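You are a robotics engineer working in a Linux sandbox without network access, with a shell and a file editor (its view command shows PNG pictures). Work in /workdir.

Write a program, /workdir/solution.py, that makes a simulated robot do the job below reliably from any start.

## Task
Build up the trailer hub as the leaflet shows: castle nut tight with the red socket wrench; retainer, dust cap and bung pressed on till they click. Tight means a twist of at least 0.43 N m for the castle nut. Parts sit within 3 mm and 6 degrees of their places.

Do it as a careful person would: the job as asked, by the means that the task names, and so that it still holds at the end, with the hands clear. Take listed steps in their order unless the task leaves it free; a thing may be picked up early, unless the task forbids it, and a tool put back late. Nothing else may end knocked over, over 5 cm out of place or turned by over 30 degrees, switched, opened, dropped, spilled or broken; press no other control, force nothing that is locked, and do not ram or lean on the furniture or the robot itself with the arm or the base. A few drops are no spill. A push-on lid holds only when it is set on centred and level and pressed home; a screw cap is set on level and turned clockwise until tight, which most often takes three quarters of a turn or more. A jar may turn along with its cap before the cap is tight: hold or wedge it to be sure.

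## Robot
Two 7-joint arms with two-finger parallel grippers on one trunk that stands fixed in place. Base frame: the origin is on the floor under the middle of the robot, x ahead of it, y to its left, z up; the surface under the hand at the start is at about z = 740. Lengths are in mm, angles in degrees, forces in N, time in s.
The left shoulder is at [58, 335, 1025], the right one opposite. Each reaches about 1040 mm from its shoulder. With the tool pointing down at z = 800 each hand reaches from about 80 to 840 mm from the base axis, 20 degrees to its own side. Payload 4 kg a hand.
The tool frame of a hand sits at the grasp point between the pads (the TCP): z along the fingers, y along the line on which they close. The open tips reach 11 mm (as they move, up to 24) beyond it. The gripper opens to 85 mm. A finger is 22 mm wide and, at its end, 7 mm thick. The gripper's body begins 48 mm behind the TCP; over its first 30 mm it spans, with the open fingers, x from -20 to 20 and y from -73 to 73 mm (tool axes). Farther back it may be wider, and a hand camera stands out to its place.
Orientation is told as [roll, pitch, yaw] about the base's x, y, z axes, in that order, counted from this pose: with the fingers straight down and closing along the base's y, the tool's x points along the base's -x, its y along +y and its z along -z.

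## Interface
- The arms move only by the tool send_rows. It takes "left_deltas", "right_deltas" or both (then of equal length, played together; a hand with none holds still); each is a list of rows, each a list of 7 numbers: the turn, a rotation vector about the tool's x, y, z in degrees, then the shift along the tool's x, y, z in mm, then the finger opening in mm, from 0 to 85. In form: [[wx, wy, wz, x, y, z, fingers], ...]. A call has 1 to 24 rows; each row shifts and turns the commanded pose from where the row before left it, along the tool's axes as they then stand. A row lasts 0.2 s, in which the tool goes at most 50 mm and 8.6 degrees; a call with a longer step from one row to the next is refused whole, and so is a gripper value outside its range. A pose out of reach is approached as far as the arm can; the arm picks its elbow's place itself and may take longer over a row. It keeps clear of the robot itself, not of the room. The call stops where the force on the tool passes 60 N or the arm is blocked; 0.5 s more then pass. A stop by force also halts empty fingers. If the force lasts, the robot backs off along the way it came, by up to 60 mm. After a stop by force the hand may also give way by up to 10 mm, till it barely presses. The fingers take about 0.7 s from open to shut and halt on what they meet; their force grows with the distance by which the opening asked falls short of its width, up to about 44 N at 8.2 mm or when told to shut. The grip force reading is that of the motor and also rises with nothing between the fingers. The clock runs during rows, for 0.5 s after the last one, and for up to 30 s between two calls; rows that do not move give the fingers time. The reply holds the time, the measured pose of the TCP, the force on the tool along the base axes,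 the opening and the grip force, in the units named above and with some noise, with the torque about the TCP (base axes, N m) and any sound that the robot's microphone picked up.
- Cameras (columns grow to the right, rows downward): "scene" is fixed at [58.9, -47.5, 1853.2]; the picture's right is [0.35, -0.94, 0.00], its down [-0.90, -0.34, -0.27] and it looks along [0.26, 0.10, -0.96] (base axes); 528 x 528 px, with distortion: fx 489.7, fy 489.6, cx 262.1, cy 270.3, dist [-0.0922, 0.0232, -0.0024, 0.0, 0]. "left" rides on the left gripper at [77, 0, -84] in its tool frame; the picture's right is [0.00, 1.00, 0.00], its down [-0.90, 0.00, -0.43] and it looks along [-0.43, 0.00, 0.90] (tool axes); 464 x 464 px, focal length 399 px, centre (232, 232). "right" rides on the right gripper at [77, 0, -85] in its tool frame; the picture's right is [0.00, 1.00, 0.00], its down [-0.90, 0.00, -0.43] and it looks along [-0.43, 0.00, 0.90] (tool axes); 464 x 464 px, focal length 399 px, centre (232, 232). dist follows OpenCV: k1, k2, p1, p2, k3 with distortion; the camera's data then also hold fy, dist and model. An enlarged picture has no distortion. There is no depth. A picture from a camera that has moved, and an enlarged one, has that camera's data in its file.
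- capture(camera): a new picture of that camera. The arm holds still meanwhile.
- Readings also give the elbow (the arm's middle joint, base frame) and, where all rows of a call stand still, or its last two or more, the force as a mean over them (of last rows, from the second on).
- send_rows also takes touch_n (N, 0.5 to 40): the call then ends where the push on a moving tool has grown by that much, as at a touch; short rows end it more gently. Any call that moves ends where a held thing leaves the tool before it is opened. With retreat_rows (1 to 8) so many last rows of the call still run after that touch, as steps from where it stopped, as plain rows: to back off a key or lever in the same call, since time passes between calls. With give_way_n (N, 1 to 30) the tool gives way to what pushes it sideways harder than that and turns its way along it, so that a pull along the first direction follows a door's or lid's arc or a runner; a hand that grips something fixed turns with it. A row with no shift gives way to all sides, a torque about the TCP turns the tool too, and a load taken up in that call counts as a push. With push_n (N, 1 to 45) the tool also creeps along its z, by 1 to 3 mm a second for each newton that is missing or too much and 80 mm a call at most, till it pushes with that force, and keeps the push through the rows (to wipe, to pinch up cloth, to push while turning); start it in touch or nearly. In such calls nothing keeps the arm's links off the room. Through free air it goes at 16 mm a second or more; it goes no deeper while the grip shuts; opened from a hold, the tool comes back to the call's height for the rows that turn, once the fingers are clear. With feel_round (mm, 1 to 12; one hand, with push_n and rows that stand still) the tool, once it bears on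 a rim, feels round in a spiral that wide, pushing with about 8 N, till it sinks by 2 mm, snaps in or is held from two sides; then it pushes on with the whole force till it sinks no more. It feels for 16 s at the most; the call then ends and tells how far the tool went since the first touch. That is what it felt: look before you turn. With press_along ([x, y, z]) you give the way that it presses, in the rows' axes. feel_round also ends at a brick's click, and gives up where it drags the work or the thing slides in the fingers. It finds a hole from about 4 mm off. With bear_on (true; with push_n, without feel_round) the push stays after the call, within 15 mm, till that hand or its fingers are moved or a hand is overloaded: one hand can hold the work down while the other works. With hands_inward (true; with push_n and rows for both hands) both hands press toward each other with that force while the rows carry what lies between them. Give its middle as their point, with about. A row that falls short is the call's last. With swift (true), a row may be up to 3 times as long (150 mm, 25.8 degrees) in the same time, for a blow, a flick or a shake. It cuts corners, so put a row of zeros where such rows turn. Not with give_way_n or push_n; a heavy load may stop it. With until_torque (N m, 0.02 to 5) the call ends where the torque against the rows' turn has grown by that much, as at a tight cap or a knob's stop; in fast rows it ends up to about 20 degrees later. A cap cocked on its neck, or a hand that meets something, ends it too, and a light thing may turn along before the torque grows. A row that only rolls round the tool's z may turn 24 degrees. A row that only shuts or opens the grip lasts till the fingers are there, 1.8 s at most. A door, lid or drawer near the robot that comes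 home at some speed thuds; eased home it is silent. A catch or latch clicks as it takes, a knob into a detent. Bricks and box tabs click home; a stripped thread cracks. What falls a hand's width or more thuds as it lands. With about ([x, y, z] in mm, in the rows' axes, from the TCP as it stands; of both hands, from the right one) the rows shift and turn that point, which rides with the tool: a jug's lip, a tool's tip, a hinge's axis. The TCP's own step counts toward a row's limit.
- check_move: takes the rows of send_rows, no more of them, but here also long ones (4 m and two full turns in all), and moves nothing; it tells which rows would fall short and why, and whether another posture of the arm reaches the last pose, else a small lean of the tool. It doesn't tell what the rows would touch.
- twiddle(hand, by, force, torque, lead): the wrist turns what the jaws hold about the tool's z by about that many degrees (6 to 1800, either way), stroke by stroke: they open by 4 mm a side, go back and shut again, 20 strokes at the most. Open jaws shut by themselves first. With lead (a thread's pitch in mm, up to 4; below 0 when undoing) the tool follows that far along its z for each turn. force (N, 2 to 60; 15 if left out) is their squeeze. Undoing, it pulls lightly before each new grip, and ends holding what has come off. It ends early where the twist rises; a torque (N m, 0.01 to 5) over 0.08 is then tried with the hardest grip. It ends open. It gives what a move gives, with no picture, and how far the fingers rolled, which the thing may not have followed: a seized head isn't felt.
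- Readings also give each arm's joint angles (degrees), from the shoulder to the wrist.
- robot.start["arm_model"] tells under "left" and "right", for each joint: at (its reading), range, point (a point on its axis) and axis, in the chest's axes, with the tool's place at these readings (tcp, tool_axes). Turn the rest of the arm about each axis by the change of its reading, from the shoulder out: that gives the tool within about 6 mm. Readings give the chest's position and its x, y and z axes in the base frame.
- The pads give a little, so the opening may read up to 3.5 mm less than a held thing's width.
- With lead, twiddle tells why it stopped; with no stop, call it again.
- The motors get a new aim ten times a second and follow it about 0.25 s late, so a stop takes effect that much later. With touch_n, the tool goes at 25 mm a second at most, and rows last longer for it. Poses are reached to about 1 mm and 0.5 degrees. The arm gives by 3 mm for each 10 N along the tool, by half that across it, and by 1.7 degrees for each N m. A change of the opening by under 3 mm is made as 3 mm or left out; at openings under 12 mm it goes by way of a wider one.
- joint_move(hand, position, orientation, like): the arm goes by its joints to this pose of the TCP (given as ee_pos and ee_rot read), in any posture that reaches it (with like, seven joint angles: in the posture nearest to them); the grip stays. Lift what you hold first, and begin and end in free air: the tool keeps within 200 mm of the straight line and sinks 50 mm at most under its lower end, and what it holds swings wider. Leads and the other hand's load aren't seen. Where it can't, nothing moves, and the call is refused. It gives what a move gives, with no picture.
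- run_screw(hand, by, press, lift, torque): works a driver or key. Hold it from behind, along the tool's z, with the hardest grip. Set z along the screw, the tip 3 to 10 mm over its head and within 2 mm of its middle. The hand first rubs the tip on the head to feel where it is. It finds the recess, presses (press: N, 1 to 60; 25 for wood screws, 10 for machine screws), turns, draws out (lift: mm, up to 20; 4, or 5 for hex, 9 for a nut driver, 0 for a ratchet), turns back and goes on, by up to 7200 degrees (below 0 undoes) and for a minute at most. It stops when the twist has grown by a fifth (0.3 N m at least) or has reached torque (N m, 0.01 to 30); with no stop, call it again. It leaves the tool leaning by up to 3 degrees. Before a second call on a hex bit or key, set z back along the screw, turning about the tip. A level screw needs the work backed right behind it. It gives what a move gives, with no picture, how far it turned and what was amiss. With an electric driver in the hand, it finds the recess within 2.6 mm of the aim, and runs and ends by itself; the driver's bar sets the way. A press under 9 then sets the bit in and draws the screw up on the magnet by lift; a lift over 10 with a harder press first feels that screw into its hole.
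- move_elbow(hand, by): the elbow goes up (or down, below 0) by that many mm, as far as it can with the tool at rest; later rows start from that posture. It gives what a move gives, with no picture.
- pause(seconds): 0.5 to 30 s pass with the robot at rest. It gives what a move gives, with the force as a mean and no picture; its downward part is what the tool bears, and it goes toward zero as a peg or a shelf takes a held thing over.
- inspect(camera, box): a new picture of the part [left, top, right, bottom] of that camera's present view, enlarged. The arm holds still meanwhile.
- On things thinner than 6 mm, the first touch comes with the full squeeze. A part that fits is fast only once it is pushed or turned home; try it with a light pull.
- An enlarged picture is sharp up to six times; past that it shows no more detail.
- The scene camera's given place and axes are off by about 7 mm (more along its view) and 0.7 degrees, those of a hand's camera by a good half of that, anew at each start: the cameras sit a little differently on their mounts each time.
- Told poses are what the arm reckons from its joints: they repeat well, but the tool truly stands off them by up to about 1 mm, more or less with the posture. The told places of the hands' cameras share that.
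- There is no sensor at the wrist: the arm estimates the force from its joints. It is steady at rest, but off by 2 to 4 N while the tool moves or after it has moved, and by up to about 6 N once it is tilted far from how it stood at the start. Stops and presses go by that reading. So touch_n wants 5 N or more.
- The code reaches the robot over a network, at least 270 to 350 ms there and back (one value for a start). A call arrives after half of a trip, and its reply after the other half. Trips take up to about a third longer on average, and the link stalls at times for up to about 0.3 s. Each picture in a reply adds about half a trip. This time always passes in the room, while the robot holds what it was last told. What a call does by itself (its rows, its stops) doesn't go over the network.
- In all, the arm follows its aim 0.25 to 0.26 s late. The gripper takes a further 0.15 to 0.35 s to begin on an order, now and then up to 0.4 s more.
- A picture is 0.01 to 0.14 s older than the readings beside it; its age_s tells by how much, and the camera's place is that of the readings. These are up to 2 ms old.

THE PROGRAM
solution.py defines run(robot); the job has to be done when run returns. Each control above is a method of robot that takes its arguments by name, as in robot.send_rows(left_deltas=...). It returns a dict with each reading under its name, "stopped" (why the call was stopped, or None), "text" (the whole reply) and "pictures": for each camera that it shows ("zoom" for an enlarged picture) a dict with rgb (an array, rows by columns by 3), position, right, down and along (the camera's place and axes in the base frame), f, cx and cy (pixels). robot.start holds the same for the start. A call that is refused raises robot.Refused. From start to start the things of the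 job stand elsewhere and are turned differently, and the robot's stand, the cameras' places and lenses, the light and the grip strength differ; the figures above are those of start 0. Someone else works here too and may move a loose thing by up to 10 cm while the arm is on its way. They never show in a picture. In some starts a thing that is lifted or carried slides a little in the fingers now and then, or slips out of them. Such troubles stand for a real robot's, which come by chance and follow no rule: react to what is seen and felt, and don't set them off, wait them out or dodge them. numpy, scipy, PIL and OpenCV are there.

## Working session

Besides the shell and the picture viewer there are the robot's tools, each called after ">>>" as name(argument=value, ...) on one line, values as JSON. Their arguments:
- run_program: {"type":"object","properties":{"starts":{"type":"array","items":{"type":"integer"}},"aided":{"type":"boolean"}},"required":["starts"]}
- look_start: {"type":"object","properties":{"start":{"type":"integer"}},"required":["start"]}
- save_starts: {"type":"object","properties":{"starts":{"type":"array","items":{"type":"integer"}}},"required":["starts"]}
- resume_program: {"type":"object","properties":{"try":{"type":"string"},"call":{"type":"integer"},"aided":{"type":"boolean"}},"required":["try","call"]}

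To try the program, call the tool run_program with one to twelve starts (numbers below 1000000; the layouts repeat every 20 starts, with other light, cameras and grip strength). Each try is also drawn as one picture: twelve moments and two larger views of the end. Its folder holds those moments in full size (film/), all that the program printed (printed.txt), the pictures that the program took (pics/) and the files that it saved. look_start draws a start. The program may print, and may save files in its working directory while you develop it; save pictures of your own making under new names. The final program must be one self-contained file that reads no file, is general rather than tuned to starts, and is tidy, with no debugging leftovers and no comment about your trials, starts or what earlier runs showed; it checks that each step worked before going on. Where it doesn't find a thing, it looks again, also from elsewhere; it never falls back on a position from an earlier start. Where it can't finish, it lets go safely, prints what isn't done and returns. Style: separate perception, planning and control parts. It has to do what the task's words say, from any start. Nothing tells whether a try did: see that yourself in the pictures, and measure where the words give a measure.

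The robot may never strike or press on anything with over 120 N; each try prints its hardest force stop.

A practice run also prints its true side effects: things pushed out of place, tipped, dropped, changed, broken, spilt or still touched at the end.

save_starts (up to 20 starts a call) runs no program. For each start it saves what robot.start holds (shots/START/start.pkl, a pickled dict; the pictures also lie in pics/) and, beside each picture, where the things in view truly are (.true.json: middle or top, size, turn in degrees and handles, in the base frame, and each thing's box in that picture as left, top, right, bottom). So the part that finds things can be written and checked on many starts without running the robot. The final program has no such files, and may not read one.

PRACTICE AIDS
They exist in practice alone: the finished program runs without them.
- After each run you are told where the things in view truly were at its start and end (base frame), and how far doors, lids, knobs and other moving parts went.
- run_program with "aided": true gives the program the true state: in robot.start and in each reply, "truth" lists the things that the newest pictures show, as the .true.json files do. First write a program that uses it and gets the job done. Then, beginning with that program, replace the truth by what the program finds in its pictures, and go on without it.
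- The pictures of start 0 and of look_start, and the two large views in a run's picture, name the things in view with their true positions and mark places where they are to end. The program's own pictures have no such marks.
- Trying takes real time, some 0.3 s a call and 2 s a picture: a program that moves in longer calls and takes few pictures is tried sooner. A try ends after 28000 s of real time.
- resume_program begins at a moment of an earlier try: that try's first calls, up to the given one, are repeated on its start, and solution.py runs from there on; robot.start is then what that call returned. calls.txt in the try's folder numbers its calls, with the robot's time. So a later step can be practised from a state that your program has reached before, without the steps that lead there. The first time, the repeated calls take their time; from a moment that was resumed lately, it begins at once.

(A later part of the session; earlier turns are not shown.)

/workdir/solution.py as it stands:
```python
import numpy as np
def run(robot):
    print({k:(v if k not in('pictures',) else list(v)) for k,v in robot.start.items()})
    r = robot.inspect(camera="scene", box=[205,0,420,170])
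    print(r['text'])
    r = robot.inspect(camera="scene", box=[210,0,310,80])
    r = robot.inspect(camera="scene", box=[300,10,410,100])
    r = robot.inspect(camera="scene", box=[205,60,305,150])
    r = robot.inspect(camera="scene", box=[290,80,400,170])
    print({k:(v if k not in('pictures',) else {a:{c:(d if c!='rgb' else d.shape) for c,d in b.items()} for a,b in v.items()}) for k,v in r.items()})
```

View /workdir/pics/leaf.png

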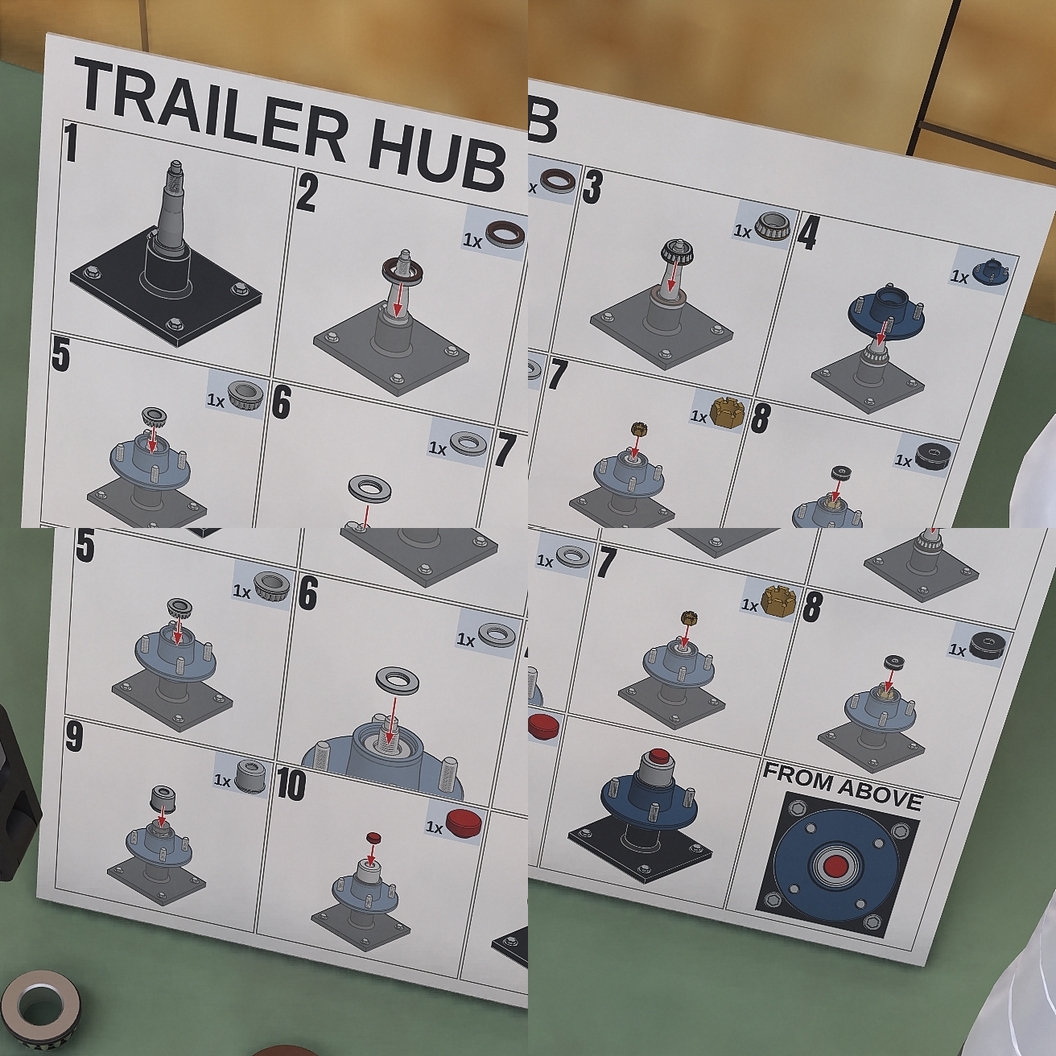

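View /workdir/pics/scenes0.png

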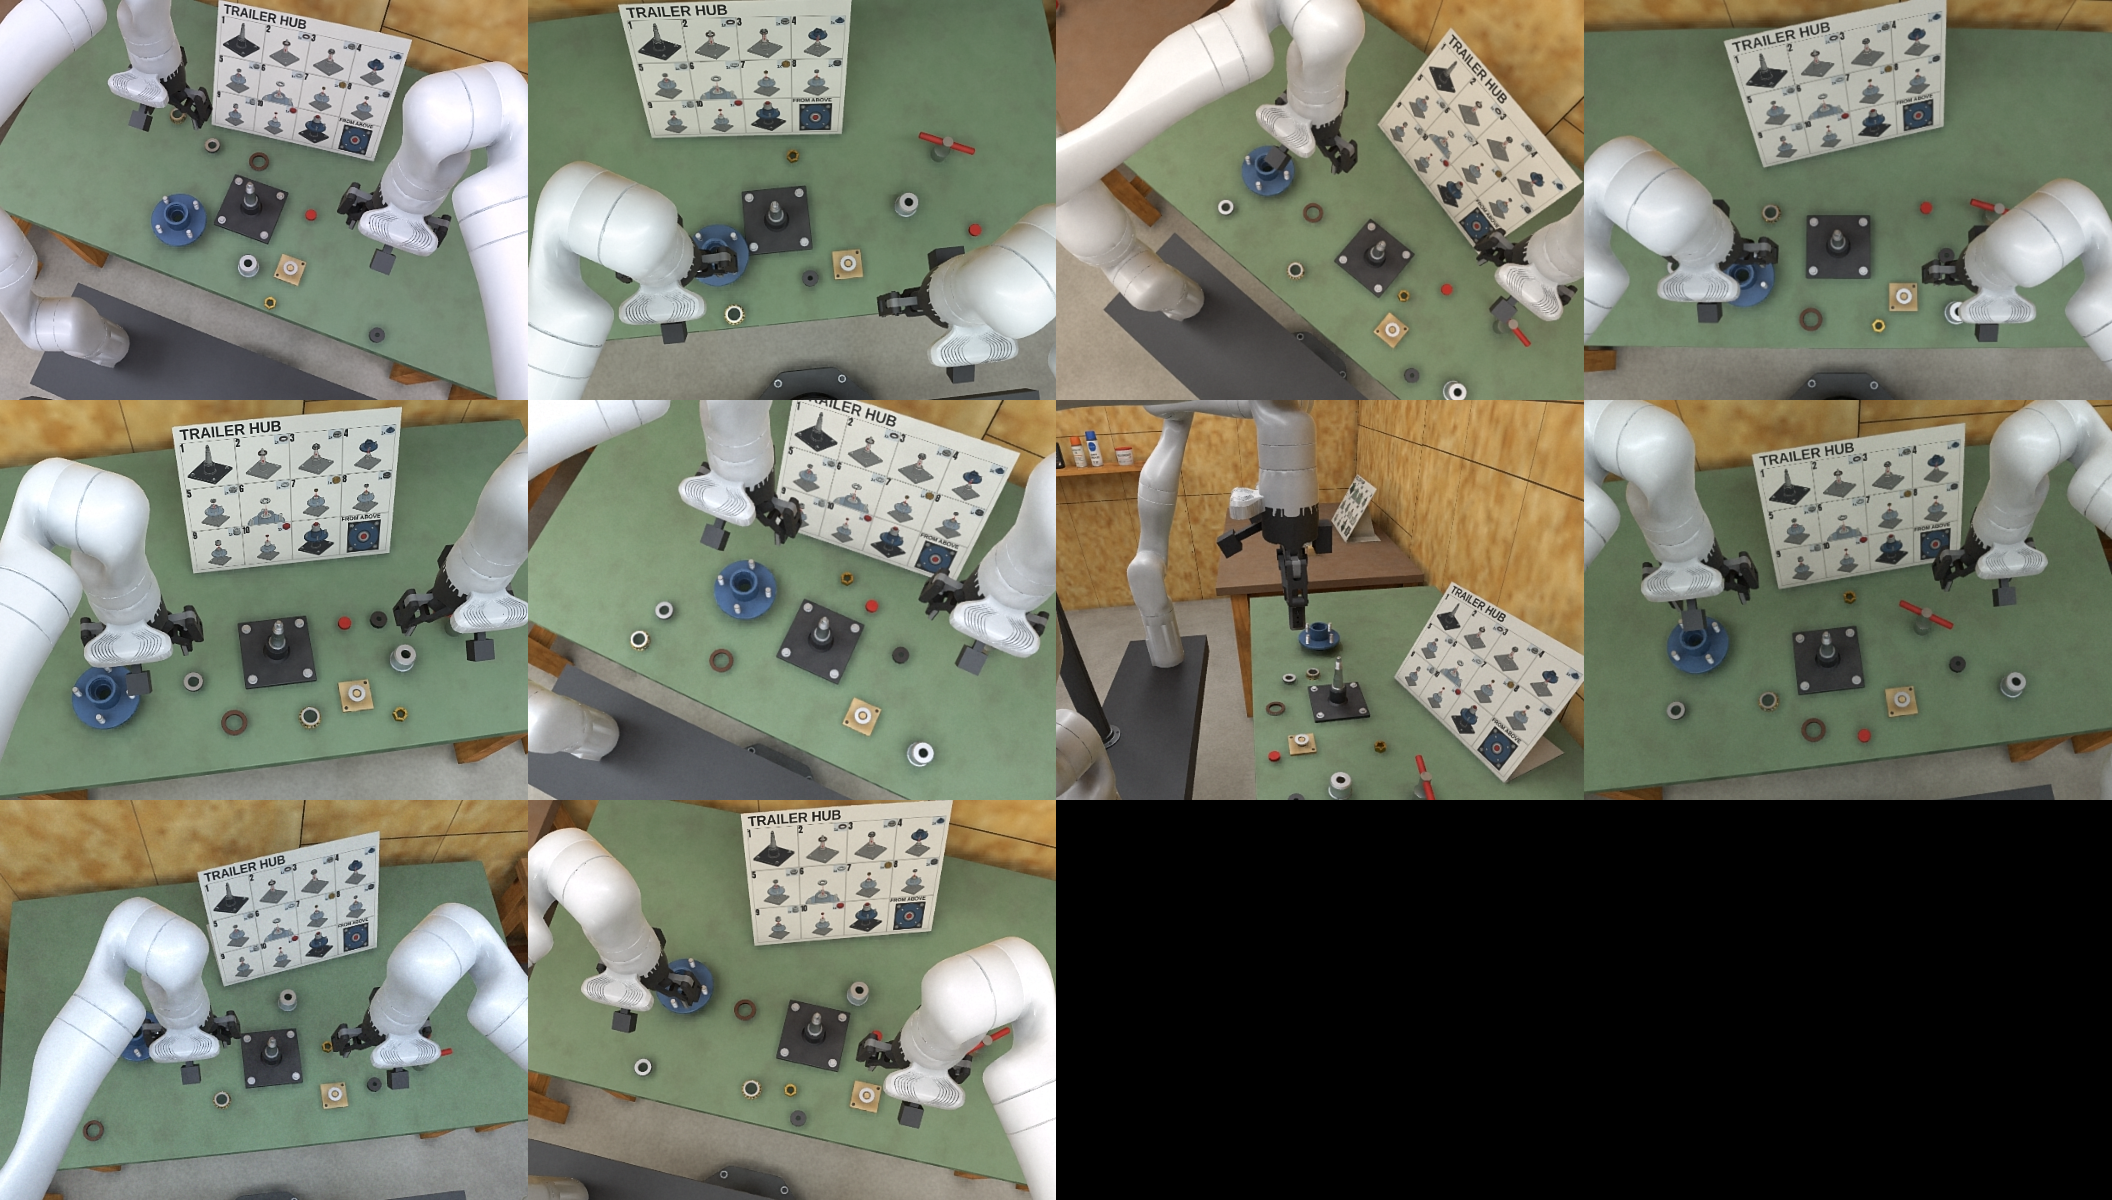

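View /workdir/pics/scenes1.png

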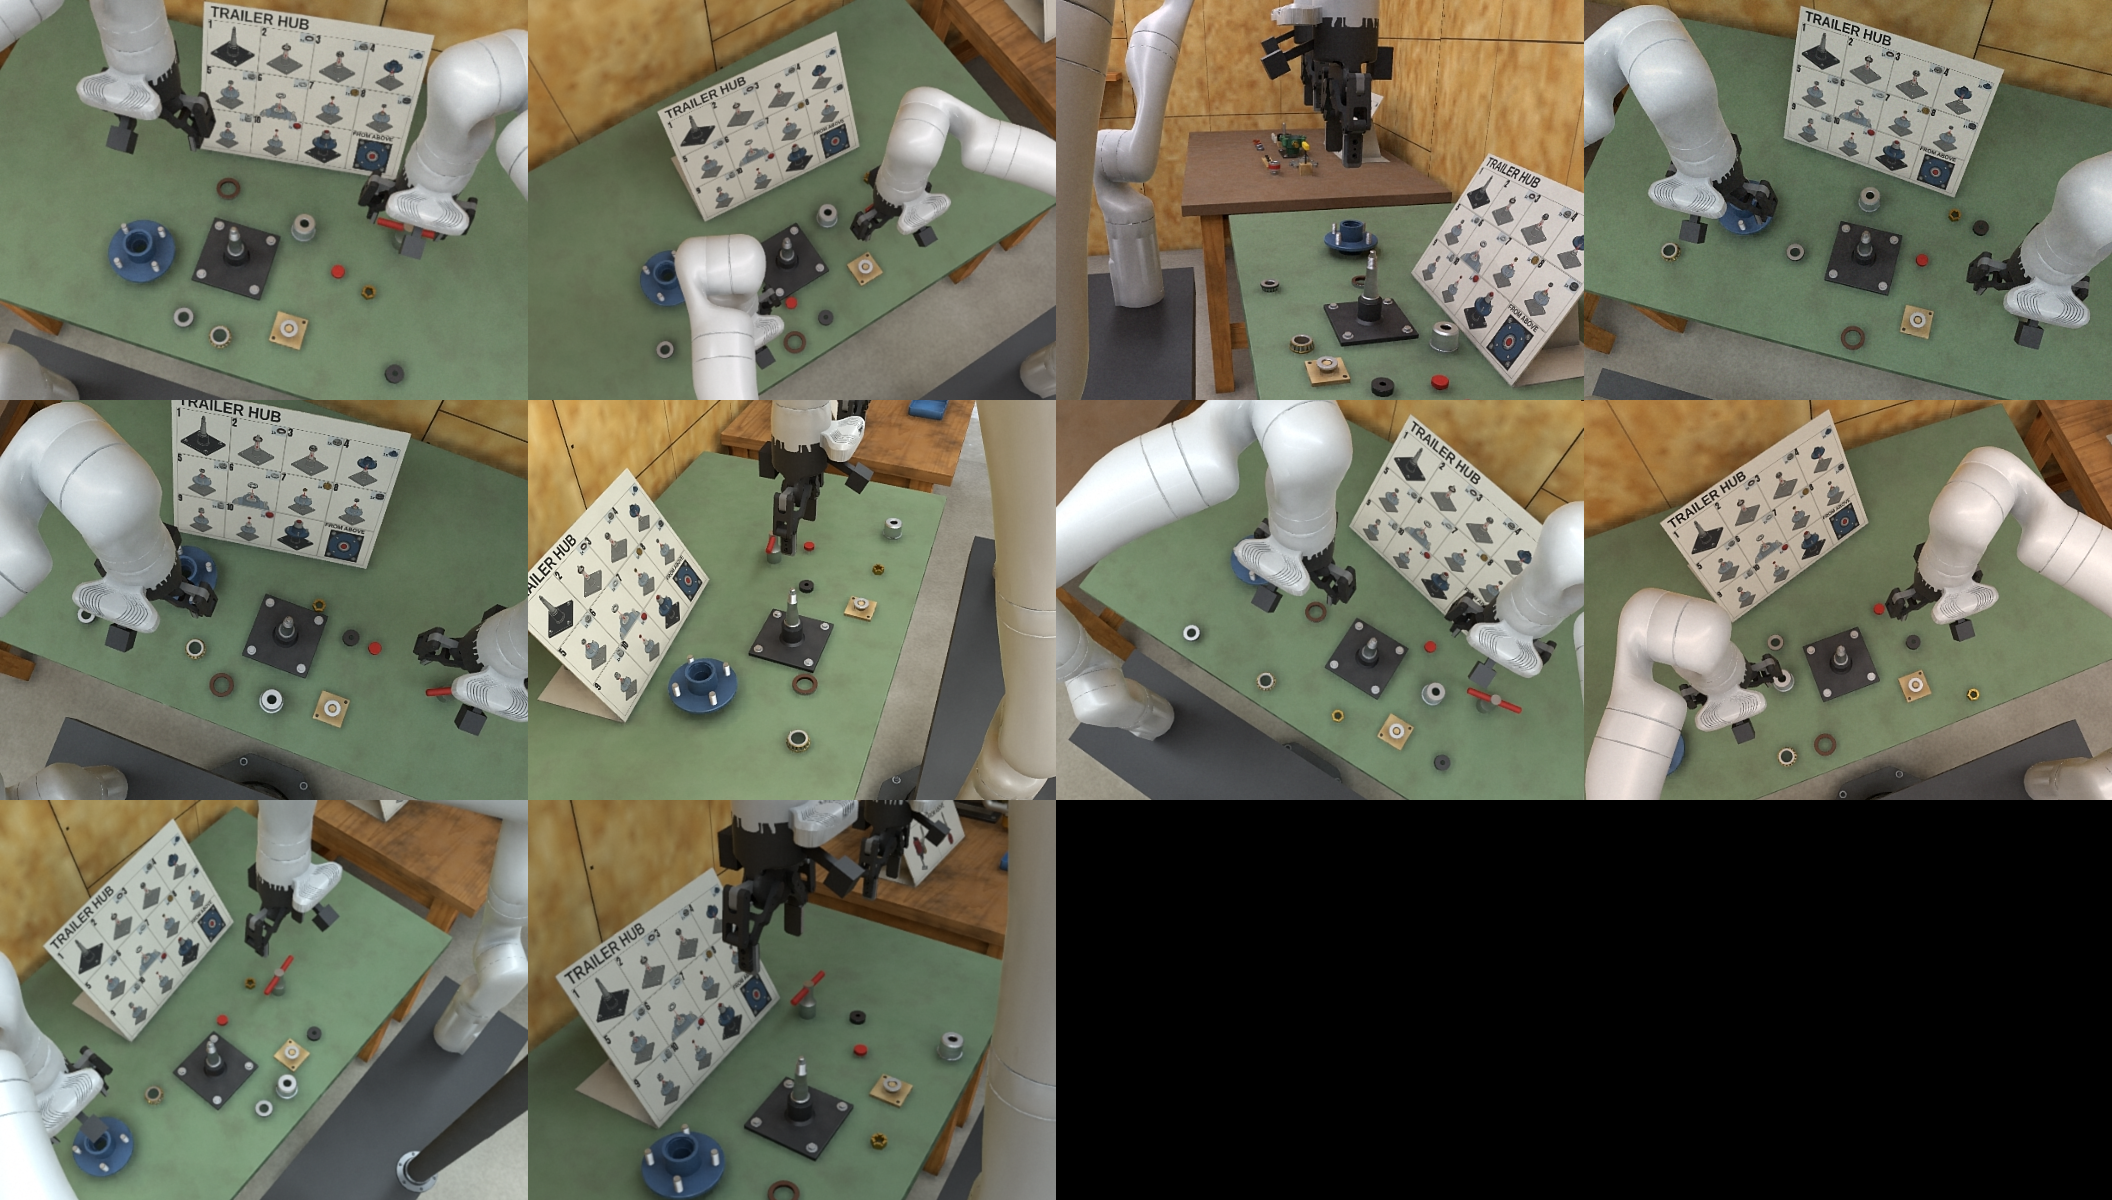

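```bash
cd /workdir; python3 -c "
import json,pickle,numpy as np
names=None
for i in range(20):
    s=pickle.load(open(f'shots/{i}/start.pkl','rb'))
    T={}
    for c in ['scene','left','right']:
        for t in json.load(open(f'shots/{i}/pics/000_{c}.true.json'))['things']: T[t['name']]=t
    print(i,'L',s['left_ee_pos'],s['left_ee_rot'],'R',s['right_ee_pos'],s['right_ee_rot'],'cam',s['pictures']['scene']['position'], s['chest position'])
    print('   ','; '.join(f\"{n.split()[0][:5]}{n.split()[-1][:3]} {int(t['centre'][0])},{int(t['centre'][1])},{int(t['centre'][2])}\"+(f\" y{t['yaw']}\" if 'wre' in n or 'leaf' in n else '') for n,t in T.items()))
    sz={n:t['size'] for n,t in T.items()}
    if i==0: sz0=sz
    for n in sz:
        if n not in sz0 or sz[n]!=sz0[n]: print('  size',n,sz[n])
"
```

```text
0 L [465.5, 280.7, 1092.9] [0.0, 0.0, 0.0] R [356.8, -118.7, 1166.6] [0.0, 0.0, 0.0] cam [  58.9  -47.5 1853.2] [0.1, 0.0, 1024.6]
    greassea 604,178,744; largebea 652,421,747; hubcas 384,294,775; smallbea 601,302,747; spindwas 370,10,760; castlnut 279,25,747; nutret 296,-225,746; dustcap 341,102,759; rubbebun 514,10,747; redwre 552,-115,779 y-115.0; traillea 779,132,873 y-83.0
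1 L [424.2, 176.6, 1153.7] [0.0, 0.0, 0.0] R [349.3, -139.5, 1170.6] [0.1, -0.1, 0.0] cam [ 311.9   43.7 1882. ] [-0.1, 0.1, 1024.8]
    greassea 427,334,744; largebea 388,157,747; hubcas 513,179,775; smallbea 632,407,747; spindwas 470,-90,760; castlnut 719,1,747; nutret 448,-8,746; dustcap 584,-230,759; rubbebun 516,-372,747
2 L [405.1, 217.8, 1134.2] [0.0, 0.0, 0.0] R [436.2, -145.6, 1137.5] [0.0, 0.0, -0.1] cam [ 1.4190e+02 -4.0000e-01  1.8261e+03] [-0.0, 0.1, 1024.9]
    greassea 420,236,744; largebea 283,174,747; hubcas 425,386,775; smallbea 291,406,747; spindwas 320,-90,760; castlnut 402,-62,747; nutret 269,-192,746; dustcap 303,-290,759; rubbebun 481,-131,747; redwre 495,-286,779 y-102.0
3 L [435.8, 147.3, 1121.2] [0.0, -0.1, -0.1] R [414.3, -200.8, 1078.9] [0.0, 0.0, 0.1] cam [ 305.2  -16.5 1829. ] [-0.1, 0.0, 1024.7]
    greassea 371,58,744; largebea 605,149,747; hubcas 461,200,775; smallbea 483,354,747; spindwas 420,-140,760; castlnut 358,-87,747; nutret 510,-236,746; dustcap 386,-253,759; rubbebun 617,-194,747; redwre 597,-336,779 y-107.0
4 L [416.1, 195.5, 1093.5] [0.0, 0.0, 0.0] R [412.2, -203.6, 1079.3] [0.0, 0.0, -0.1] cam [ 117.9   91.3 1790. ] [-0.1, 0.1, 1024.9]
    greassea 396,99,744; largebea 388,-45,747; hubcas 472,335,775; smallbea 485,169,747; spindwas 420,-140,760; castlnut 371,-218,747; nutret 573,-216,746; dustcap 481,-246,759; rubbebun 573,-145,747; redwre 537,-368,779 y-104.0
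5 L [440.1, 135.3, 1107.7] [0.0, -0.1, 0.0] R [417.4, -192.5, 1130.6] [0.0, 0.0, 0.0] cam [ 133.7  -82.  1765.6] [-0.0, -0.0, 1024.7]
    greassea 305,168,744; largebea 272,343,747; hubcas 459,186,775; smallbea 350,325,747; spindwas 320,-140,760; castlnut 580,5,747; nutret 471,-163,746; dustcap 299,-274,759; rubbebun 544,-67,747; redwre 564,-317,779 y-89.0; traillea 744,8,873 y-85.0
6 L [439.6, 134.8, 1101.8] [-0.1, 0.1, 0.1] R [405.0, -218.2, 1159.0] [0.1, 0.0, 0.0] cam [ 363.2 -753.8 1423.8] [-0.1, 0.0, 1024.8]
    greassea 368,46,744; largebea 483,178,747; hubcas 525,337,775; smallbea 414,161,747; spindwas 420,-90,760; castlnut 595,-128,747; nutret 389,-249,746; dustcap 482,-233,759; rubbebun 354,-122,747; redwre 637,-283,779 y-97.0
7 L [445.7, 112.1, 1128.3] [0.0, 0.0, -0.1] R [460.3, -288.4, 1069.6] [0.1, 0.0, -0.1] cam [  68.7  -30.8 1816.9] [0.0, 0.1, 1024.7]
    greassea 332,-4,744; largebea 403,82,747; hubcas 538,218,775; smallbea 404,272,747; spindwas 370,-190,760; castlnut 620,-114,747; nutret 436,-322,746; dustcap 374,-427,759; rubbebun 307,-105,747; redwre 531,-262,779 y-124.0; traillea 773,-162,873 y-86.0
8 L [451.1, 89.0, 1118.5] [0.0, 0.0, 0.0] R [414.8, -198.7, 1115.5] [0.0, 0.0, -0.1] cam [ 178.4   10.6 1851.9] [0.0, -0.2, 1024.9]
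    greassea 393,391,744; largebea 437,79,747; hubcas 613,269,775; smallbea 581,98,747; spindwas 420,-190,760; castlnut 543,-192,747; nutret 436,-291,746; dustcap 673,-107,759; rubbebun 550,-442,747; redwre 476,-413,779 y-83.0
9 L [435.9, 146.4, 1087.4] [0.0, 0.0, -0.1] R [390.7, -242.7, 1126.5] [0.0, -0.1, -0.1] cam [ 193.3 -104.5 1833.5] [0.0, -0.1, 1025.0]
    greassea 554,64,744; largebea 380,5,747; hubcas 571,206,775; smallbea 372,248,747; spindwas 420,-240,760; castlnut 396,-78,747; nutret 340,-107,746; dustcap 646,-177,759; rubbebun 558,-237,747; redwre 581,-462,779 y-51.0
10 L [421.9, 184.4, 1151.1] [0.0, 0.0, 0.1] R [430.3, -162.1, 1073.3] [0.1, -0.1, 0.0] cam [  42.8  -64.3 1788.5] [0.1, -0.1, 1024.9]
    greassea 572,166,744; largebea 270,80,747; hubcas 380,277,775; smallbea 283,156,747; spindwas 320,-40,760; castlnut 438,-166,747; nutret 299,-250,746; dustcap 528,-9,759; rubbebun 461,-98,747; redwre 563,-202,779 y-89.0
11 L [416.1, 196.7, 1108.2] [0.0, 0.1, 0.0] R [444.8, -120.5, 1096.7] [0.0, -0.1, -0.3] cam [ 157.7  263.7 2128.7] [0.0, 0.0, 1024.8]
    greassea 412,87,744; largebea 461,203,747; hubcas 682,248,775; smallbea 549,336,747; spindwas 470,-140,760; castlnut 653,-280,747; nutret 422,-1,746; dustcap 622,-138,759; rubbebun 491,45,747; redwre 569,-262,779 y-86.0
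12 L [415.5, 350.5, 1108.3] [0.0, -0.1, 0.0] R [375.3, -24.2, 1093.3] [-0.1, 0.1, 0.0] cam [ 221.7 -640.2 1219.5] [-0.2, 0.0, 1025.1]
    greassea 516,313,744; largebea 345,93,747; hubcas 538,497,775; smallbea 319,322,747; spindwas 370,10,760; castlnut 470,-136,747; nutret 442,-47,746; dustcap 583,48,759; rubbebun 529,-57,747; redwre 503,-239,779 y-90.0
13 L [421.3, 185.0, 1112.0] [-0.1, 0.0, 0.0] R [395.2, -234.8, 1111.2] [0.0, -0.1, -0.1] cam [ 140.5  -59.8 1797.8] [-0.0, -0.1, 1024.9]
    greassea 354,-20,744; largebea 438,411,747; hubcas 572,277,775; smallbea 502,145,747; spindwas 420,-140,760; castlnut 677,-172,747; nutret 661,-234,746; dustcap 662,19,759; rubbebun 554,-123,747; redwre 488,-362,779 y-89.0
14 L [383.4, 254.1, 1133.0] [0.0, -0.1, -0.1] R [436.0, -145.3, 1109.6] [0.0, 0.0, 0.0] cam [ 234.1   70.2 1779.5] [0.0, 0.2, 1024.8]
    greassea 338,186,744; largebea 389,264,747; hubcas 522,335,775; smallbea 375,504,747; spindwas 370,-40,760; castlnut 565,56,747; nutret 523,-29,746; dustcap 343,79,759; rubbebun 519,-83,747; redwre 482,-251,779 y-65.0
15 L [434.5, 149.8, 1091.9] [0.1, -0.1, -0.1] R [436.7, -144.7, 1102.2] [0.0, 0.0, -0.1] cam [ 220.9  773.6 1533.6] [0.0, -0.0, 1024.9]
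    greassea 416,154,744; largebea 385,282,747; hubcas 590,240,775; smallbea 353,476,747; spindwas 370,-90,760; castlnut 365,-233,747; nutret 505,-117,746; dustcap 366,-390,759; rubbebun 547,-259,747; redwre 613,-191,779 y-80.0
16 L [359.4, 110.5, 1163.5] [0.0, 0.0, 0.0] R [431.7, -157.4, 1122.9] [-0.1, 0.0, 0.1] cam [ 123.9  -53.5 1793.6] [-0.0, -0.2, 1024.8]
    greassea 461,157,744; largebea 262,162,747; hubcas 492,336,775; smallbea 263,368,747; spindwas 320,-140,760; castlnut 281,-14,747; nutret 316,-261,746; dustcap 437,-168,759; rubbebun 530,-109,747; redwre 478,-280,779 y-80.0; traillea 737,-18,873 y-104.0
17 L [416.3, 195.5, 1098.2] [0.0, 0.0, 0.0] R [439.2, -136.0, 1109.1] [0.0, 0.0, -0.1] cam [ 225.6   92.8 1863.9] [-0.1, 0.1, 1024.9]
    greassea 318,99,744; largebea 323,188,747; hubcas 439,455,775; smallbea 580,125,747; spindwas 370,-140,760; castlnut 303,-259,747; nutret 468,-177,746; dustcap 488,138,759; rubbebun 572,-132,747; redwre 557,-301,779 y-109.0
18 L [386.7, 382.0, 1159.0] [0.1, 0.0, 0.0] R [373.3, -47.0, 1139.6] [0.2, -0.1, -0.1] cam [  43.4  376.2 1824.4] [-0.1, 0.0, 1024.8]
    greassea 299,479,744; largebea 494,236,747; hubcas 486,393,775; smallbea 283,103,747; spindwas 320,-40,760; castlnut 519,-125,747; nutret 314,-116,746; dustcap 277,31,759; rubbebun 502,-4,747; redwre 456,-158,779 y-81.0
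19 L [398.4, 229.5, 1168.0] [0.0, 0.0, 0.0] R [431.5, -158.3, 1070.9] [0.0, 0.0, 0.0] cam [  82.8  727.7 1529.3] [-0.2, -0.0, 1024.8]
    greassea 370,252,744; largebea 483,431,747; hubcas 525,299,775; smallbea 395,360,747; spindwas 320,-40,760; castlnut 288,82,747; nutret 465,-197,746; dustcap 265,-196,759; rubbebun 414,-106,747; redwre 562,-159,779 y-90.0; traillea 725,41,873 y-88.0
```

```bash
mkdir -p /workdir/dev; cd /workdir; cat > dev/lib0.py <<'EOF'
import numpy as np, time
from scipy.spatial.transform import Rotation as Rot
R0=np.diag([-1.,1.,-1.])
def rpy2R(rpy): return Rot.from_euler('xyz',rpy,degrees=True).as_matrix()@R0
def R2rpy(R): return Rot.from_matrix(R@R0).as_euler('xyz',degrees=True)
class Arm:
    def __init__(s,robot,side):
        s.r=robot; s.side=side; s.upd(robot.start); s.p=s.mp.copy(); s.R=s.mR.copy(); s.g=min(85,s.op)
    def upd(s,r):
        s.last=r
        s.mp=np.array(r[s.side+'_ee_pos'],float); s.mR=rpy2R(r[s.side+'_ee_rot']); s.op=r[s.side+'_opening']
        s.F=np.array(r[s.side+'_contact_force']); s.q=r[s.side+'_joint angles']
    def rows(s,p,R,g,step=40,astep=8):
        rv=Rot.from_matrix(s.R.T@R).as_rotvec(degrees=True)
        n=max(1,int(np.ceil(max(np.linalg.norm(p-s.p)/step,np.linalg.norm(rv)/astep))))
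        out=[]; Rc=s.R.copy(); d=(p-s.p)/n
        for i in range(n):
            out.append([*(rv/n),*(Rc.T@d),g]); Rc=Rc@Rot.from_rotvec(rv/n,degrees=True).as_matrix()
        return [[float(x) for x in r] for r in out]
    def send(s,rows,**kw):
        r=s.r.send_rows(**{s.side+'_deltas':rows},**kw); s.upd(r); return r
    def go(s,p=None,R=None,g=None,step=40,astep=8,quiet=False,**kw):
        p=s.p if p is None else np.array(p,float); R=s.R if R is None else R; g=s.g if g is None else g
        rows=s.rows(p,R,g,step,astep); s.g=g
        for i in range(0,len(rows),24):
            r=s.send(rows[i:i+24],**kw)
            if r['stopped']: break
        if r['stopped'] or kw: s.p=s.mp.copy(); s.R=s.mR.copy()
        else: s.p=p.copy(); s.R=R.copy()
        if not quiet: print(s.side,'go',np.round(p,1),'->',s.mp,r[s.side+'_ee_rot'],'F',s.F,'op',s.op,'stop',r['stopped'],'q',s.q,list(r.get('pictures',{})))
        return r
    def jm(s,p,R,**kw):
        r=s.r.joint_move(hand=s.side,position=[float(x) for x in p],orientation=[float(x) for x in R2rpy(R)],**kw); s.upd(r); s.p=s.mp.copy(); s.R=s.mR.copy()
        print(s.side,'jm',np.round(p,1),'->',s.mp,r[s.side+'_ee_rot'],'stop',r['stopped'],'q',s.q)
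        return r
def proj(pic,P):
    d=np.asarray(P,float)-pic['position']
    z=d@pic['along']
    return np.stack([pic['cx']+pic['f']*(d@pic['right'])/z,pic['cy']+pic['f']*(d@pic['down'])/z],-1)
CAM=np.array([77,0,-84.5]); ALONG=np.array([-0.43,0,0.903])
def lookpose(P,dist,rpy):
    R=rpy2R(rpy)
    return np.array(P,float)-R@(CAM+dist*ALONG),R
def zoom(robot,side,P,rad,pic=None):
    pic=pic or robot.capture(camera=side)['pictures'][side]
    u=proj(pic,P); z=(np.array(P)-pic['position'])@pic['along']; h=rad*pic['f']/z
    box=[int(max(0,u[0]-h)),int(max(0,u[1]-h)),int(min(464,u[0]+h)),int(min(464,u[1]+h))]
    return robot.inspect(camera=side,box=box)['pictures']['zoom']
EOF
cat dev/lib0.py > solution.py; cat >> solution.py <<'EOF'
def run(robot):
    L=Arm(robot,'left'); Rr=Arm(robot,'right')
    T={t['name']:t for t in robot.start['truth']}
    r=Rr.go([400,-250,1100]); print(r['text'])
    for n in ['grease seal','large bearing','small bearing','hub casting']:
        P=T[n]['centre']
        for rpy in ([0,25.5,0],[0,-25,0]):
            p,R=lookpose(P,230 if n!='hub casting' else 280,rpy)
            p0=L.p.copy(); 
            L.go([p0[0],p0[1],1000]); L.go([p[0],p[1],1000],R); L.go(p,R)
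            zoom(robot,'left',P,T[n]['size'][0]*0.7)
    L.go([L.p[0],L.p[1],1000]); L.go([400,400,1100],rpy2R([0,0,0]))
EOF
```

```text
(no output)
```

```bash
cd /workdir; cat dev/lib0.py > solution.py; cat >> solution.py <<'EOF'
def run(robot):
    L=Arm(robot,'left'); Rr=Arm(robot,'right')
    T={t['name']:t for t in robot.start['truth']}
    r=Rr.go([400,-350,1100]); print(r['text'])
    def look(A,P,dist,rpy,rad):
        p,R=lookpose(P,dist,rpy)
        A.go([A.p[0],A.p[1],max(A.p[2],980)],quiet=True); A.go([p[0],p[1],max(980,p[2])],R,quiet=True); A.go(p,R)
        zoom(robot,A.side,P,rad)
    for n in ['grease seal','large bearing','small bearing','hub casting']:
        P=T[n]['centre']
        for rpy in ([0,25.5,0],[0,-30,0]):
            look(L,P,200 if n!='hub casting' else 280,rpy,T[n]['size'][0]*0.7)
    look(L,[520,10,820],330,[0,25.5,0],110)
    look(L,[520,10,830],330,[0,-50,-70],100)
    zoom(robot,'left',[520,10,880],35)
    zoom(robot,'left',[520,10,820],35)
    L.go([L.p[0],L.p[1],1000]); L.go([400,400,1100],rpy2R([0,0,0]))
    for n in ['spindle washer','castle nut','nut retainer','dust cap','rubber bung','red socket wrench']:
        P=T[n]['centre']
        for rpy in ([0,25.5,0],[0,-30,0]):
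            look(Rr,P,220 if n!='red socket wrench' else 280,rpy,T[n]['size'][0]*0.7+5)
EOF
```

```text
(no output)
```

>>> run_program(starts=[4], aided=true)

```text
start 4: the program ran to its end; ended at 169 s after 117 calls; force stops 0; side effects: none; picture: runs/003_start4/film.png
truly, at the start (base frame, mm): grease seal middle [396.0, 99.0, 744.0], turned 150.0 degrees; large bearing middle [388.0, -45.0, 747.0], turned 68.0 degrees; hub casting middle [472.0, 335.0, 775.0], turned 36.0 degrees; small bearing middle [485.0, 169.0, 747.0], turned 5.0 degrees; spindle washer middle [420.0, -140.0, 760.0], turned -90.0 degrees; castle nut middle [371.0, -218.0, 747.0], turned 163.0 degrees; nut retainer middle [573.0, -216.0, 746.0], turned 108.0 degrees; dust cap middle [481.0, -246.0, 759.0], turned -21.0 degrees; rubber bung middle [573.0, -145.0, 747.0], turned 88.0 degrees; red socket wrench middle [537.0, -368.0, 779.0], turned -104.0 degrees
truly, at the end (base frame, mm): grease seal middle [396.0, 99.0, 744.0], turned 150.0 degrees; large bearing middle [388.0, -45.0, 747.0], turned 68.0 degrees; hub casting middle [472.0, 335.0, 775.0], turned 36.0 degrees; small bearing middle [485.0, 169.0, 747.0], turned 5.0 degrees; spindle washer middle [420.0, -140.0, 760.0], turned -90.0 degrees; castle nut middle [371.0, -218.0, 747.0], turned 163.0 degrees; nut retainer middle [573.0, -216.0, 746.0], turned 108.0 degrees; dust cap middle [481.0, -246.0, 759.0], turned -21.0 degrees; rubber bung middle [573.0, -145.0, 747.0], turned 88.0 degrees; red socket wrench middle [537.0, -368.0, 779.0], turned -104.0 degrees
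[14.4, 51.6, -48.0, 31.8, 25.4, 117.3, 137.6] []
left go [449.8 202.9 917.5] -> [435.9 255.1 959.5] [13.4, -52.4, -80.4] F [2.6 1.2 0.7] op 85.2 stop None q [-31.8, 116.3, -171.0, 129.7, 81.8, 117.2, 175.6] []
left go [ 449.8  202.9 1000. ] -> [ 423.6  255.  1040.2] [13.4, -52.0, -80.2] F [ 2.   0.9 -0.4] op 85.2 stop None q [-44.4, 99.9, -158.5, 124.1, 73.0, 100.2, 172.1] []
left go [ 400.  400. 1100.] -> [ 358.9  452.4 1132.7] [-0.2, -8.5, 0.2] F [0.2 1.4 1.5] op 85.2 stop None q [-82.6, 46.5, -125.8, 94.3, 44.5, 104.9, 144.7] []
right go [ 453.3 -140.   870.6] -> [ 453.2 -139.8  870.5] [0.1, 25.5, 0.1] F [ 0.  -1.5  2.8] op 85.2 stop None q [-6.2, 57.4, -54.8, 77.1, 27.4, 85.9, 132.3] []
right go [ 347.7 -140.   850.1] -> [ 348.4 -139.5  850.4] [0.0, -30.1, 0.1] F [-0.4 -0.3  2.2] op 85.2 stop None q [15.8, 30.4, -52.0, 142.5, 92.1, 49.2, 35.5] []
right go [ 404.3 -218.   857.6] -> [ 404.  -217.3  857.4] [-0.1, 25.8, 0.0] F [-3.1  0.5  3.9] op 85.2 stop None q [-23.6, 65.1, -75.8, 93.1, 42.3, 88.3, 120.1] []
right go [ 298.7 -218.   837.1] -> [ 298.7 -217.2  945.7] [-0.1, -30.0, 0.0] F [0.2 1.6 0.6] op 85.2 stop None q [-36.9, 30.3, -118.0, 145.1, 64.5, 67.1, 59.3] []
right go [ 606.3 -216.   856.6] -> [ 578.2 -215.6  964.9] [-0.1, 17.2, 0.0] F [-0.7  1.3  2.5] op 85.2 stop None q [3.4, 48.9, -18.8, 51.0, 9.0, 98.4, 162.0] []
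right go [ 500.7 -216.   836.1] -> [ 476.6 -216.   929.6] [0.0, -38.1, -0.3] F [ 0.9 -1.3  0.4] op 85.2 stop None q [-2.2, 14.5, -34.2, 134.9, 95.5, 25.5, 63.3] []
right go [ 514.3 -246.   869.6] -> [ 484.7 -245.9  965. ] [-0.1, 17.2, -0.1] F [-0.7 -0.9  2.4] op 85.2 stop None q [-0.7, 34.6, -17.1, 77.9, 5.3, 85.5, 163.8] []
right go [ 408.7 -246.   849.1] -> [ 379.5 -245.   960.1] [-0.4, -38.0, 0.2] F [ 1.   0.6 -0.1] op 85.2 stop None q [-39.2, -13.3, -57.9, 144.8, 18.3, 6.9, 141.0] []
right go [ 606.3 -145.   857.6] -> [ 572.1 -149.3  995.6] [0.4, 13.7, -0.1] F [-1.1  0.1  2. ] op 85.2 stop None q [10.1, 46.6, -17.9, 48.7, 7.1, 98.7, 156.1] []
right go [ 500.7 -145.   837.1] -> [ 472.4 -148.8  952.5] [0.6, -41.9, -0.5] F [-1.4  1.1  0.1] op 85.2 stop None q [24.3, 13.2, -19.6, 131.1, 86.9, 30.8, 61.0] []
right go [ 570.3 -368.   949.6] -> [ 516.9 -373.2 1076.9] [0.3, 13.6, -0.1] F [0.6 0.  1.7] op 85.2 stop None q [-18.4, 33.6, -27.4, 59.5, 13.3, 103.4, 174.7] []
right go [ 415.2 -368.   903.1] -> [ 375.8 -372.7 1000. ] [0.5, -41.8, -0.3] F [-0.3 -0.2  0.4] op 85.2 stop None q [-113.2, 36.9, -129.9, 144.9, 73.0, 36.6, 114.0] []
```

```bash
cd /workdir; head -c 5000 runs/003_start4/printed.txt; cat > dev/mont.py <<'EOF'
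import sys,glob
from PIL import Image, ImageDraw
def mont(fs,out,cols=4,size=None):
    ims=[Image.open(f).convert('RGB') for f in fs]
    w=size or ims[0].size[0]
    rows=(len(ims)+cols-1)//cols
    W=Image.new('RGB',(w*cols,w*rows))
    for j,(im,f) in enumerate(zip(ims,fs)):
        im=im.resize((w,int(w*im.size[1]/im.size[0])),Image.LANCZOS)
        ImageDraw.Draw(im).text((3,3),f.split('/')[-1][:-4],fill=(255,255,0))
        W.paste(im,((j%cols)*w,(j//cols)*w))
    W.save(out)
if __name__=='__main__':
    mont(sys.argv[4:],sys.argv[1],int(sys.argv[2]),int(sys.argv[3]))
EOF
ls runs/003_start4/pics/*zoom.png | wc -l; python3 dev/mont.py pics/m.png 4 464 $(ls runs/003_start4/pics/*zoom.png | head -12);  python3 dev/mont.py pics/m2.png 4 464 $(ls runs/003_start4/pics/*zoom.png | tail -12)
```

```text
right go [ 400. -350. 1100.] -> [ 400.1 -350.2 1100. ] [0.3, -0.1, 0.0] F [-0.2  0.8  2.5] op 85.2 stop None q [-66.0, 18.0, -81.9, 91.1, 17.6, 86.3, 163.4] []
time: 1.5
left_ee_pos: [416.2, 195.6, 1093.5]
left_ee_rot: [0.0, 0.0, 0.0]
left_contact_force: [-0.2, 1.8, 0.3]
left_moment: [-0.3, 0.0, 0.01]
left_opening: 85.2
left_grasp_force: 0.1
left_joint angles: [-4.7, 11.6, -31.5, 86.6, 6.1, 83.5, 153.1]
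left_elbow: [140.9, 343.2, 1437.8]
right_ee_pos: [400.1, -350.2, 1100.0]
right_ee_rot: [0.3, -0.1, 0.0]
right_contact_force: [-0.2, 0.8, 2.5]
right_moment: [-0.15, 0.02, -0.04]
right_opening: 85.2
right_grasp_force: 0.1
right_joint angles: [-66.0, 18.0, -81.9, 91.1, 17.6, 86.3, 163.4]
right_elbow: [100.1, -448.1, 1427.0]
right joints allow a turn about the tool's z of: [350.0, -50.0]
chest position: [-0.1, 0.2, 1024.9]
chest axes: [[1.0, 0.0, 0.0], [0.0, 1.0, -0.0001], [0.0, 0.0001, 1.0]]
left go [429.2  99.  834.6] -> [429.3  99.6 835.4] [0.1, 25.6, 0.0] F [0.8 1.8 0.8] op 85.2 stop None q [9.2, 50.9, -28.3, 80.9, 8.6, 74.7, 143.7] []
left go [340.2  99.  822.7] -> [340.6  99.4 821.4] [0.0, -30.0, -0.1] F [0.1 0.6 0.7] op 85.2 stop None q [49.4, 29.0, -15.3, 139.6, 95.5, 33.6, 26.5] []
left go [421.2 -45.  837.6] -> [420.9 -45.1 838.1] [-0.1, 25.6, -0.1] F [2.  2.1 0.3] op 85.2 stop None q [16.7, 65.2, -52.3, 62.4, 25.8, 84.9, 120.7] []
left go [332.2 -45.  825.7] -> [332.6 -44.5 825.8] [0.2, -30.0, -0.2] F [-0.3  0.8  0.9] op 85.2 stop None q [49.0, 40.6, -33.9, 115.2, 75.1, 52.6, 44.3] []
left go [518.2 169.  837.6] -> [518.  169.4 836.4] [0.1, 25.6, 0.1] F [0.9 2.3 1.8] op 85.2 stop None q [-4.3, 62.7, -47.0, 64.6, 27.7, 89.5, 142.4] []
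left go [429.2 169.  825.7] -> [429.1 170.3 825.8] [0.2, -29.9, 0.0] F [0.7 1.  1.6] op 85.2 stop None q [5.4, 35.0, -42.3, 137.7, 105.9, 42.1, 42.4] []
left go [505.3 335.  945.6] -> [505.3 336.6 945.4] [-0.1, 25.6, 0.0] F [0.3 0.6 1.4] op 85.2 stop None q [-26.9, 57.8, -65.5, 66.5, 37.7, 105.8, 148.7] []
left go [350.2 335.  899.1] -> [352.4 335.6 945.6] [-0.1, -29.8, 0.1] F [0.6 0.2 1.4] op 85.2 stop None q [-92.1, 31.4, -118.9, 145.3, 68.6, 41.9, 105.1] []
left go [ 553.3   10.  1040.6] -> [ 523.8   63.4 1076.3] [0.0, 16.7, -0.1] F [0.2 2.2 0.3] op 85.2 stop None q [14.4, 51.6, -48.0, 31.8, 25.4, 117.3, 137.6] []
left go [449.8 202.9 917.5] -> [435.9 255.1 959.5] [13.4, -52.4, -80.4] F [2.6 1.2 0.7] op 85.2 stop None q [-31.8, 116.3, -171.0, 129.7, 81.8, 117.2, 175.6] []
left go [ 449.8  202.9 1000. ] -> [ 423.6  255.  1040.2] [13.4, -52.0, -80.2] F [ 2.   0.9 -0.4] op 85.2 stop None q [-44.4, 99.9, -158.5, 124.1, 73.0, 100.2, 172.1] []
left go [ 400.  400. 1100.] -> [ 358.9  452.4 1132.7] [-0.2, -8.5, 0.2] F [0.2 1.4 1.5] op 85.2 stop None q [-82.6, 46.5, -125.8, 94.3, 44.5, 104.9, 144.7] []
right go [ 453.3 -140.   870.6] -> [ 453.2 -139.8  870.5] [0.1, 25.5, 0.1] F [ 0.  -1.5  2.8] op 85.2 stop None q [-6.2, 57.4, -54.8, 77.1, 27.4, 85.9, 132.3] []
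right go [ 347.7 -140.   850.1] -> [ 348.4 -139.5  850.4] [0.0, -30.1, 0.1] F [-0.4 -0.3  2.2] op 85.2 stop None q [15.8, 30.4, -52.0, 142.5, 92.1, 49.2, 35.5] []
right go [ 404.3 -218.   857.6] -> [ 404.  -217.3  857.4] [-0.1, 25.8, 0.0] F [-3.1  0.5  3.9] op 85.2 stop None q [-23.6, 65.1, -75.8, 93.1, 42.3, 88.3, 120.1] []
right go [ 298.7 -218.   837.1] -> [ 298.7 -217.2  945.7] [-0.1, -30.0, 0.0] F [0.2 1.6 0.6] op 85.2 stop None q [-36.9, 30.3, -118.0, 145.1, 64.5, 67.1, 59.3] []
right go [ 606.3 -216.   856.6] -> [ 578.2 -215.6  964.9] [-0.1, 17.2, 0.0] F [-0.7  1.3  2.5] op 85.2 stop None q [3.4, 48.9, -18.8, 51.0, 9.0, 98.4, 162.0] []
right go [ 500.7 -216.   836.1] -> [ 476.6 -216.   929.6] [0.0, -38.1, -0.3] F [ 0.9 -1.3  0.4] op 85.2 stop None q [-2.2, 14.5, -34.2, 134.9, 95.5, 25.5, 63.3] []
right go [ 514.3 -246.   869.6] -> [ 484.7 -245.9  965. ] [-0.1, 17.2, -0.1] F [-0.7 -0.9  2.4] op 85.2 stop None q [-0.7, 34.6, -17.1, 77.9, 5.3, 85.5, 163.8] []
right go [ 408.7 -246.   849.1] -> [ 379.5 -245.   960.1] [-0.4, -38.0, 0.2] F [ 1.   0.6 -0.1] op 85.2 stop None q [-39.2, -13.3, -57.9, 144.8, 18.3, 6.9, 141.0] []
right go [ 606.3 -145.   857.6] -> [ 572.1 -149.3  995.6] [0.4, 13.7, -0.1] F [-1.1  0.1  2. ] op 85.2 stop None q [10.1, 46.6, -17.9, 48.7, 7.1, 98.7, 156.1] []
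right go [ 500.7 -145.   837.1] -> [ 472.4 -148.8  952.5] [0.6, -41.9, -0.5] F [-1.4  1.1  0.1] op 85.2 stop None q [24.3, 13.2, -19.6, 131.1, 86.9, 30.8, 61.0] []
right go [ 570.3 -368.   949.6] -> [ 516.9 -373.2 1076.9] [0.3, 13.6, -0.1] F [0.6 0.  1.7] op 85.2 stop None q [-18.4, 33.6, -27.4, 59.5, 13.3, 103.4, 174.7] []
right go [ 415.2 -368.   903.1] -> [ 375.8 -372.7 1000. ] [0.5, -41.8, -0.3] F [-0.3 -0.2  0.4] op 85.2 stop None q [-113.2, 36.9, -129.9, 144.9, 73.0, 36.6, 114.0] []
24
```

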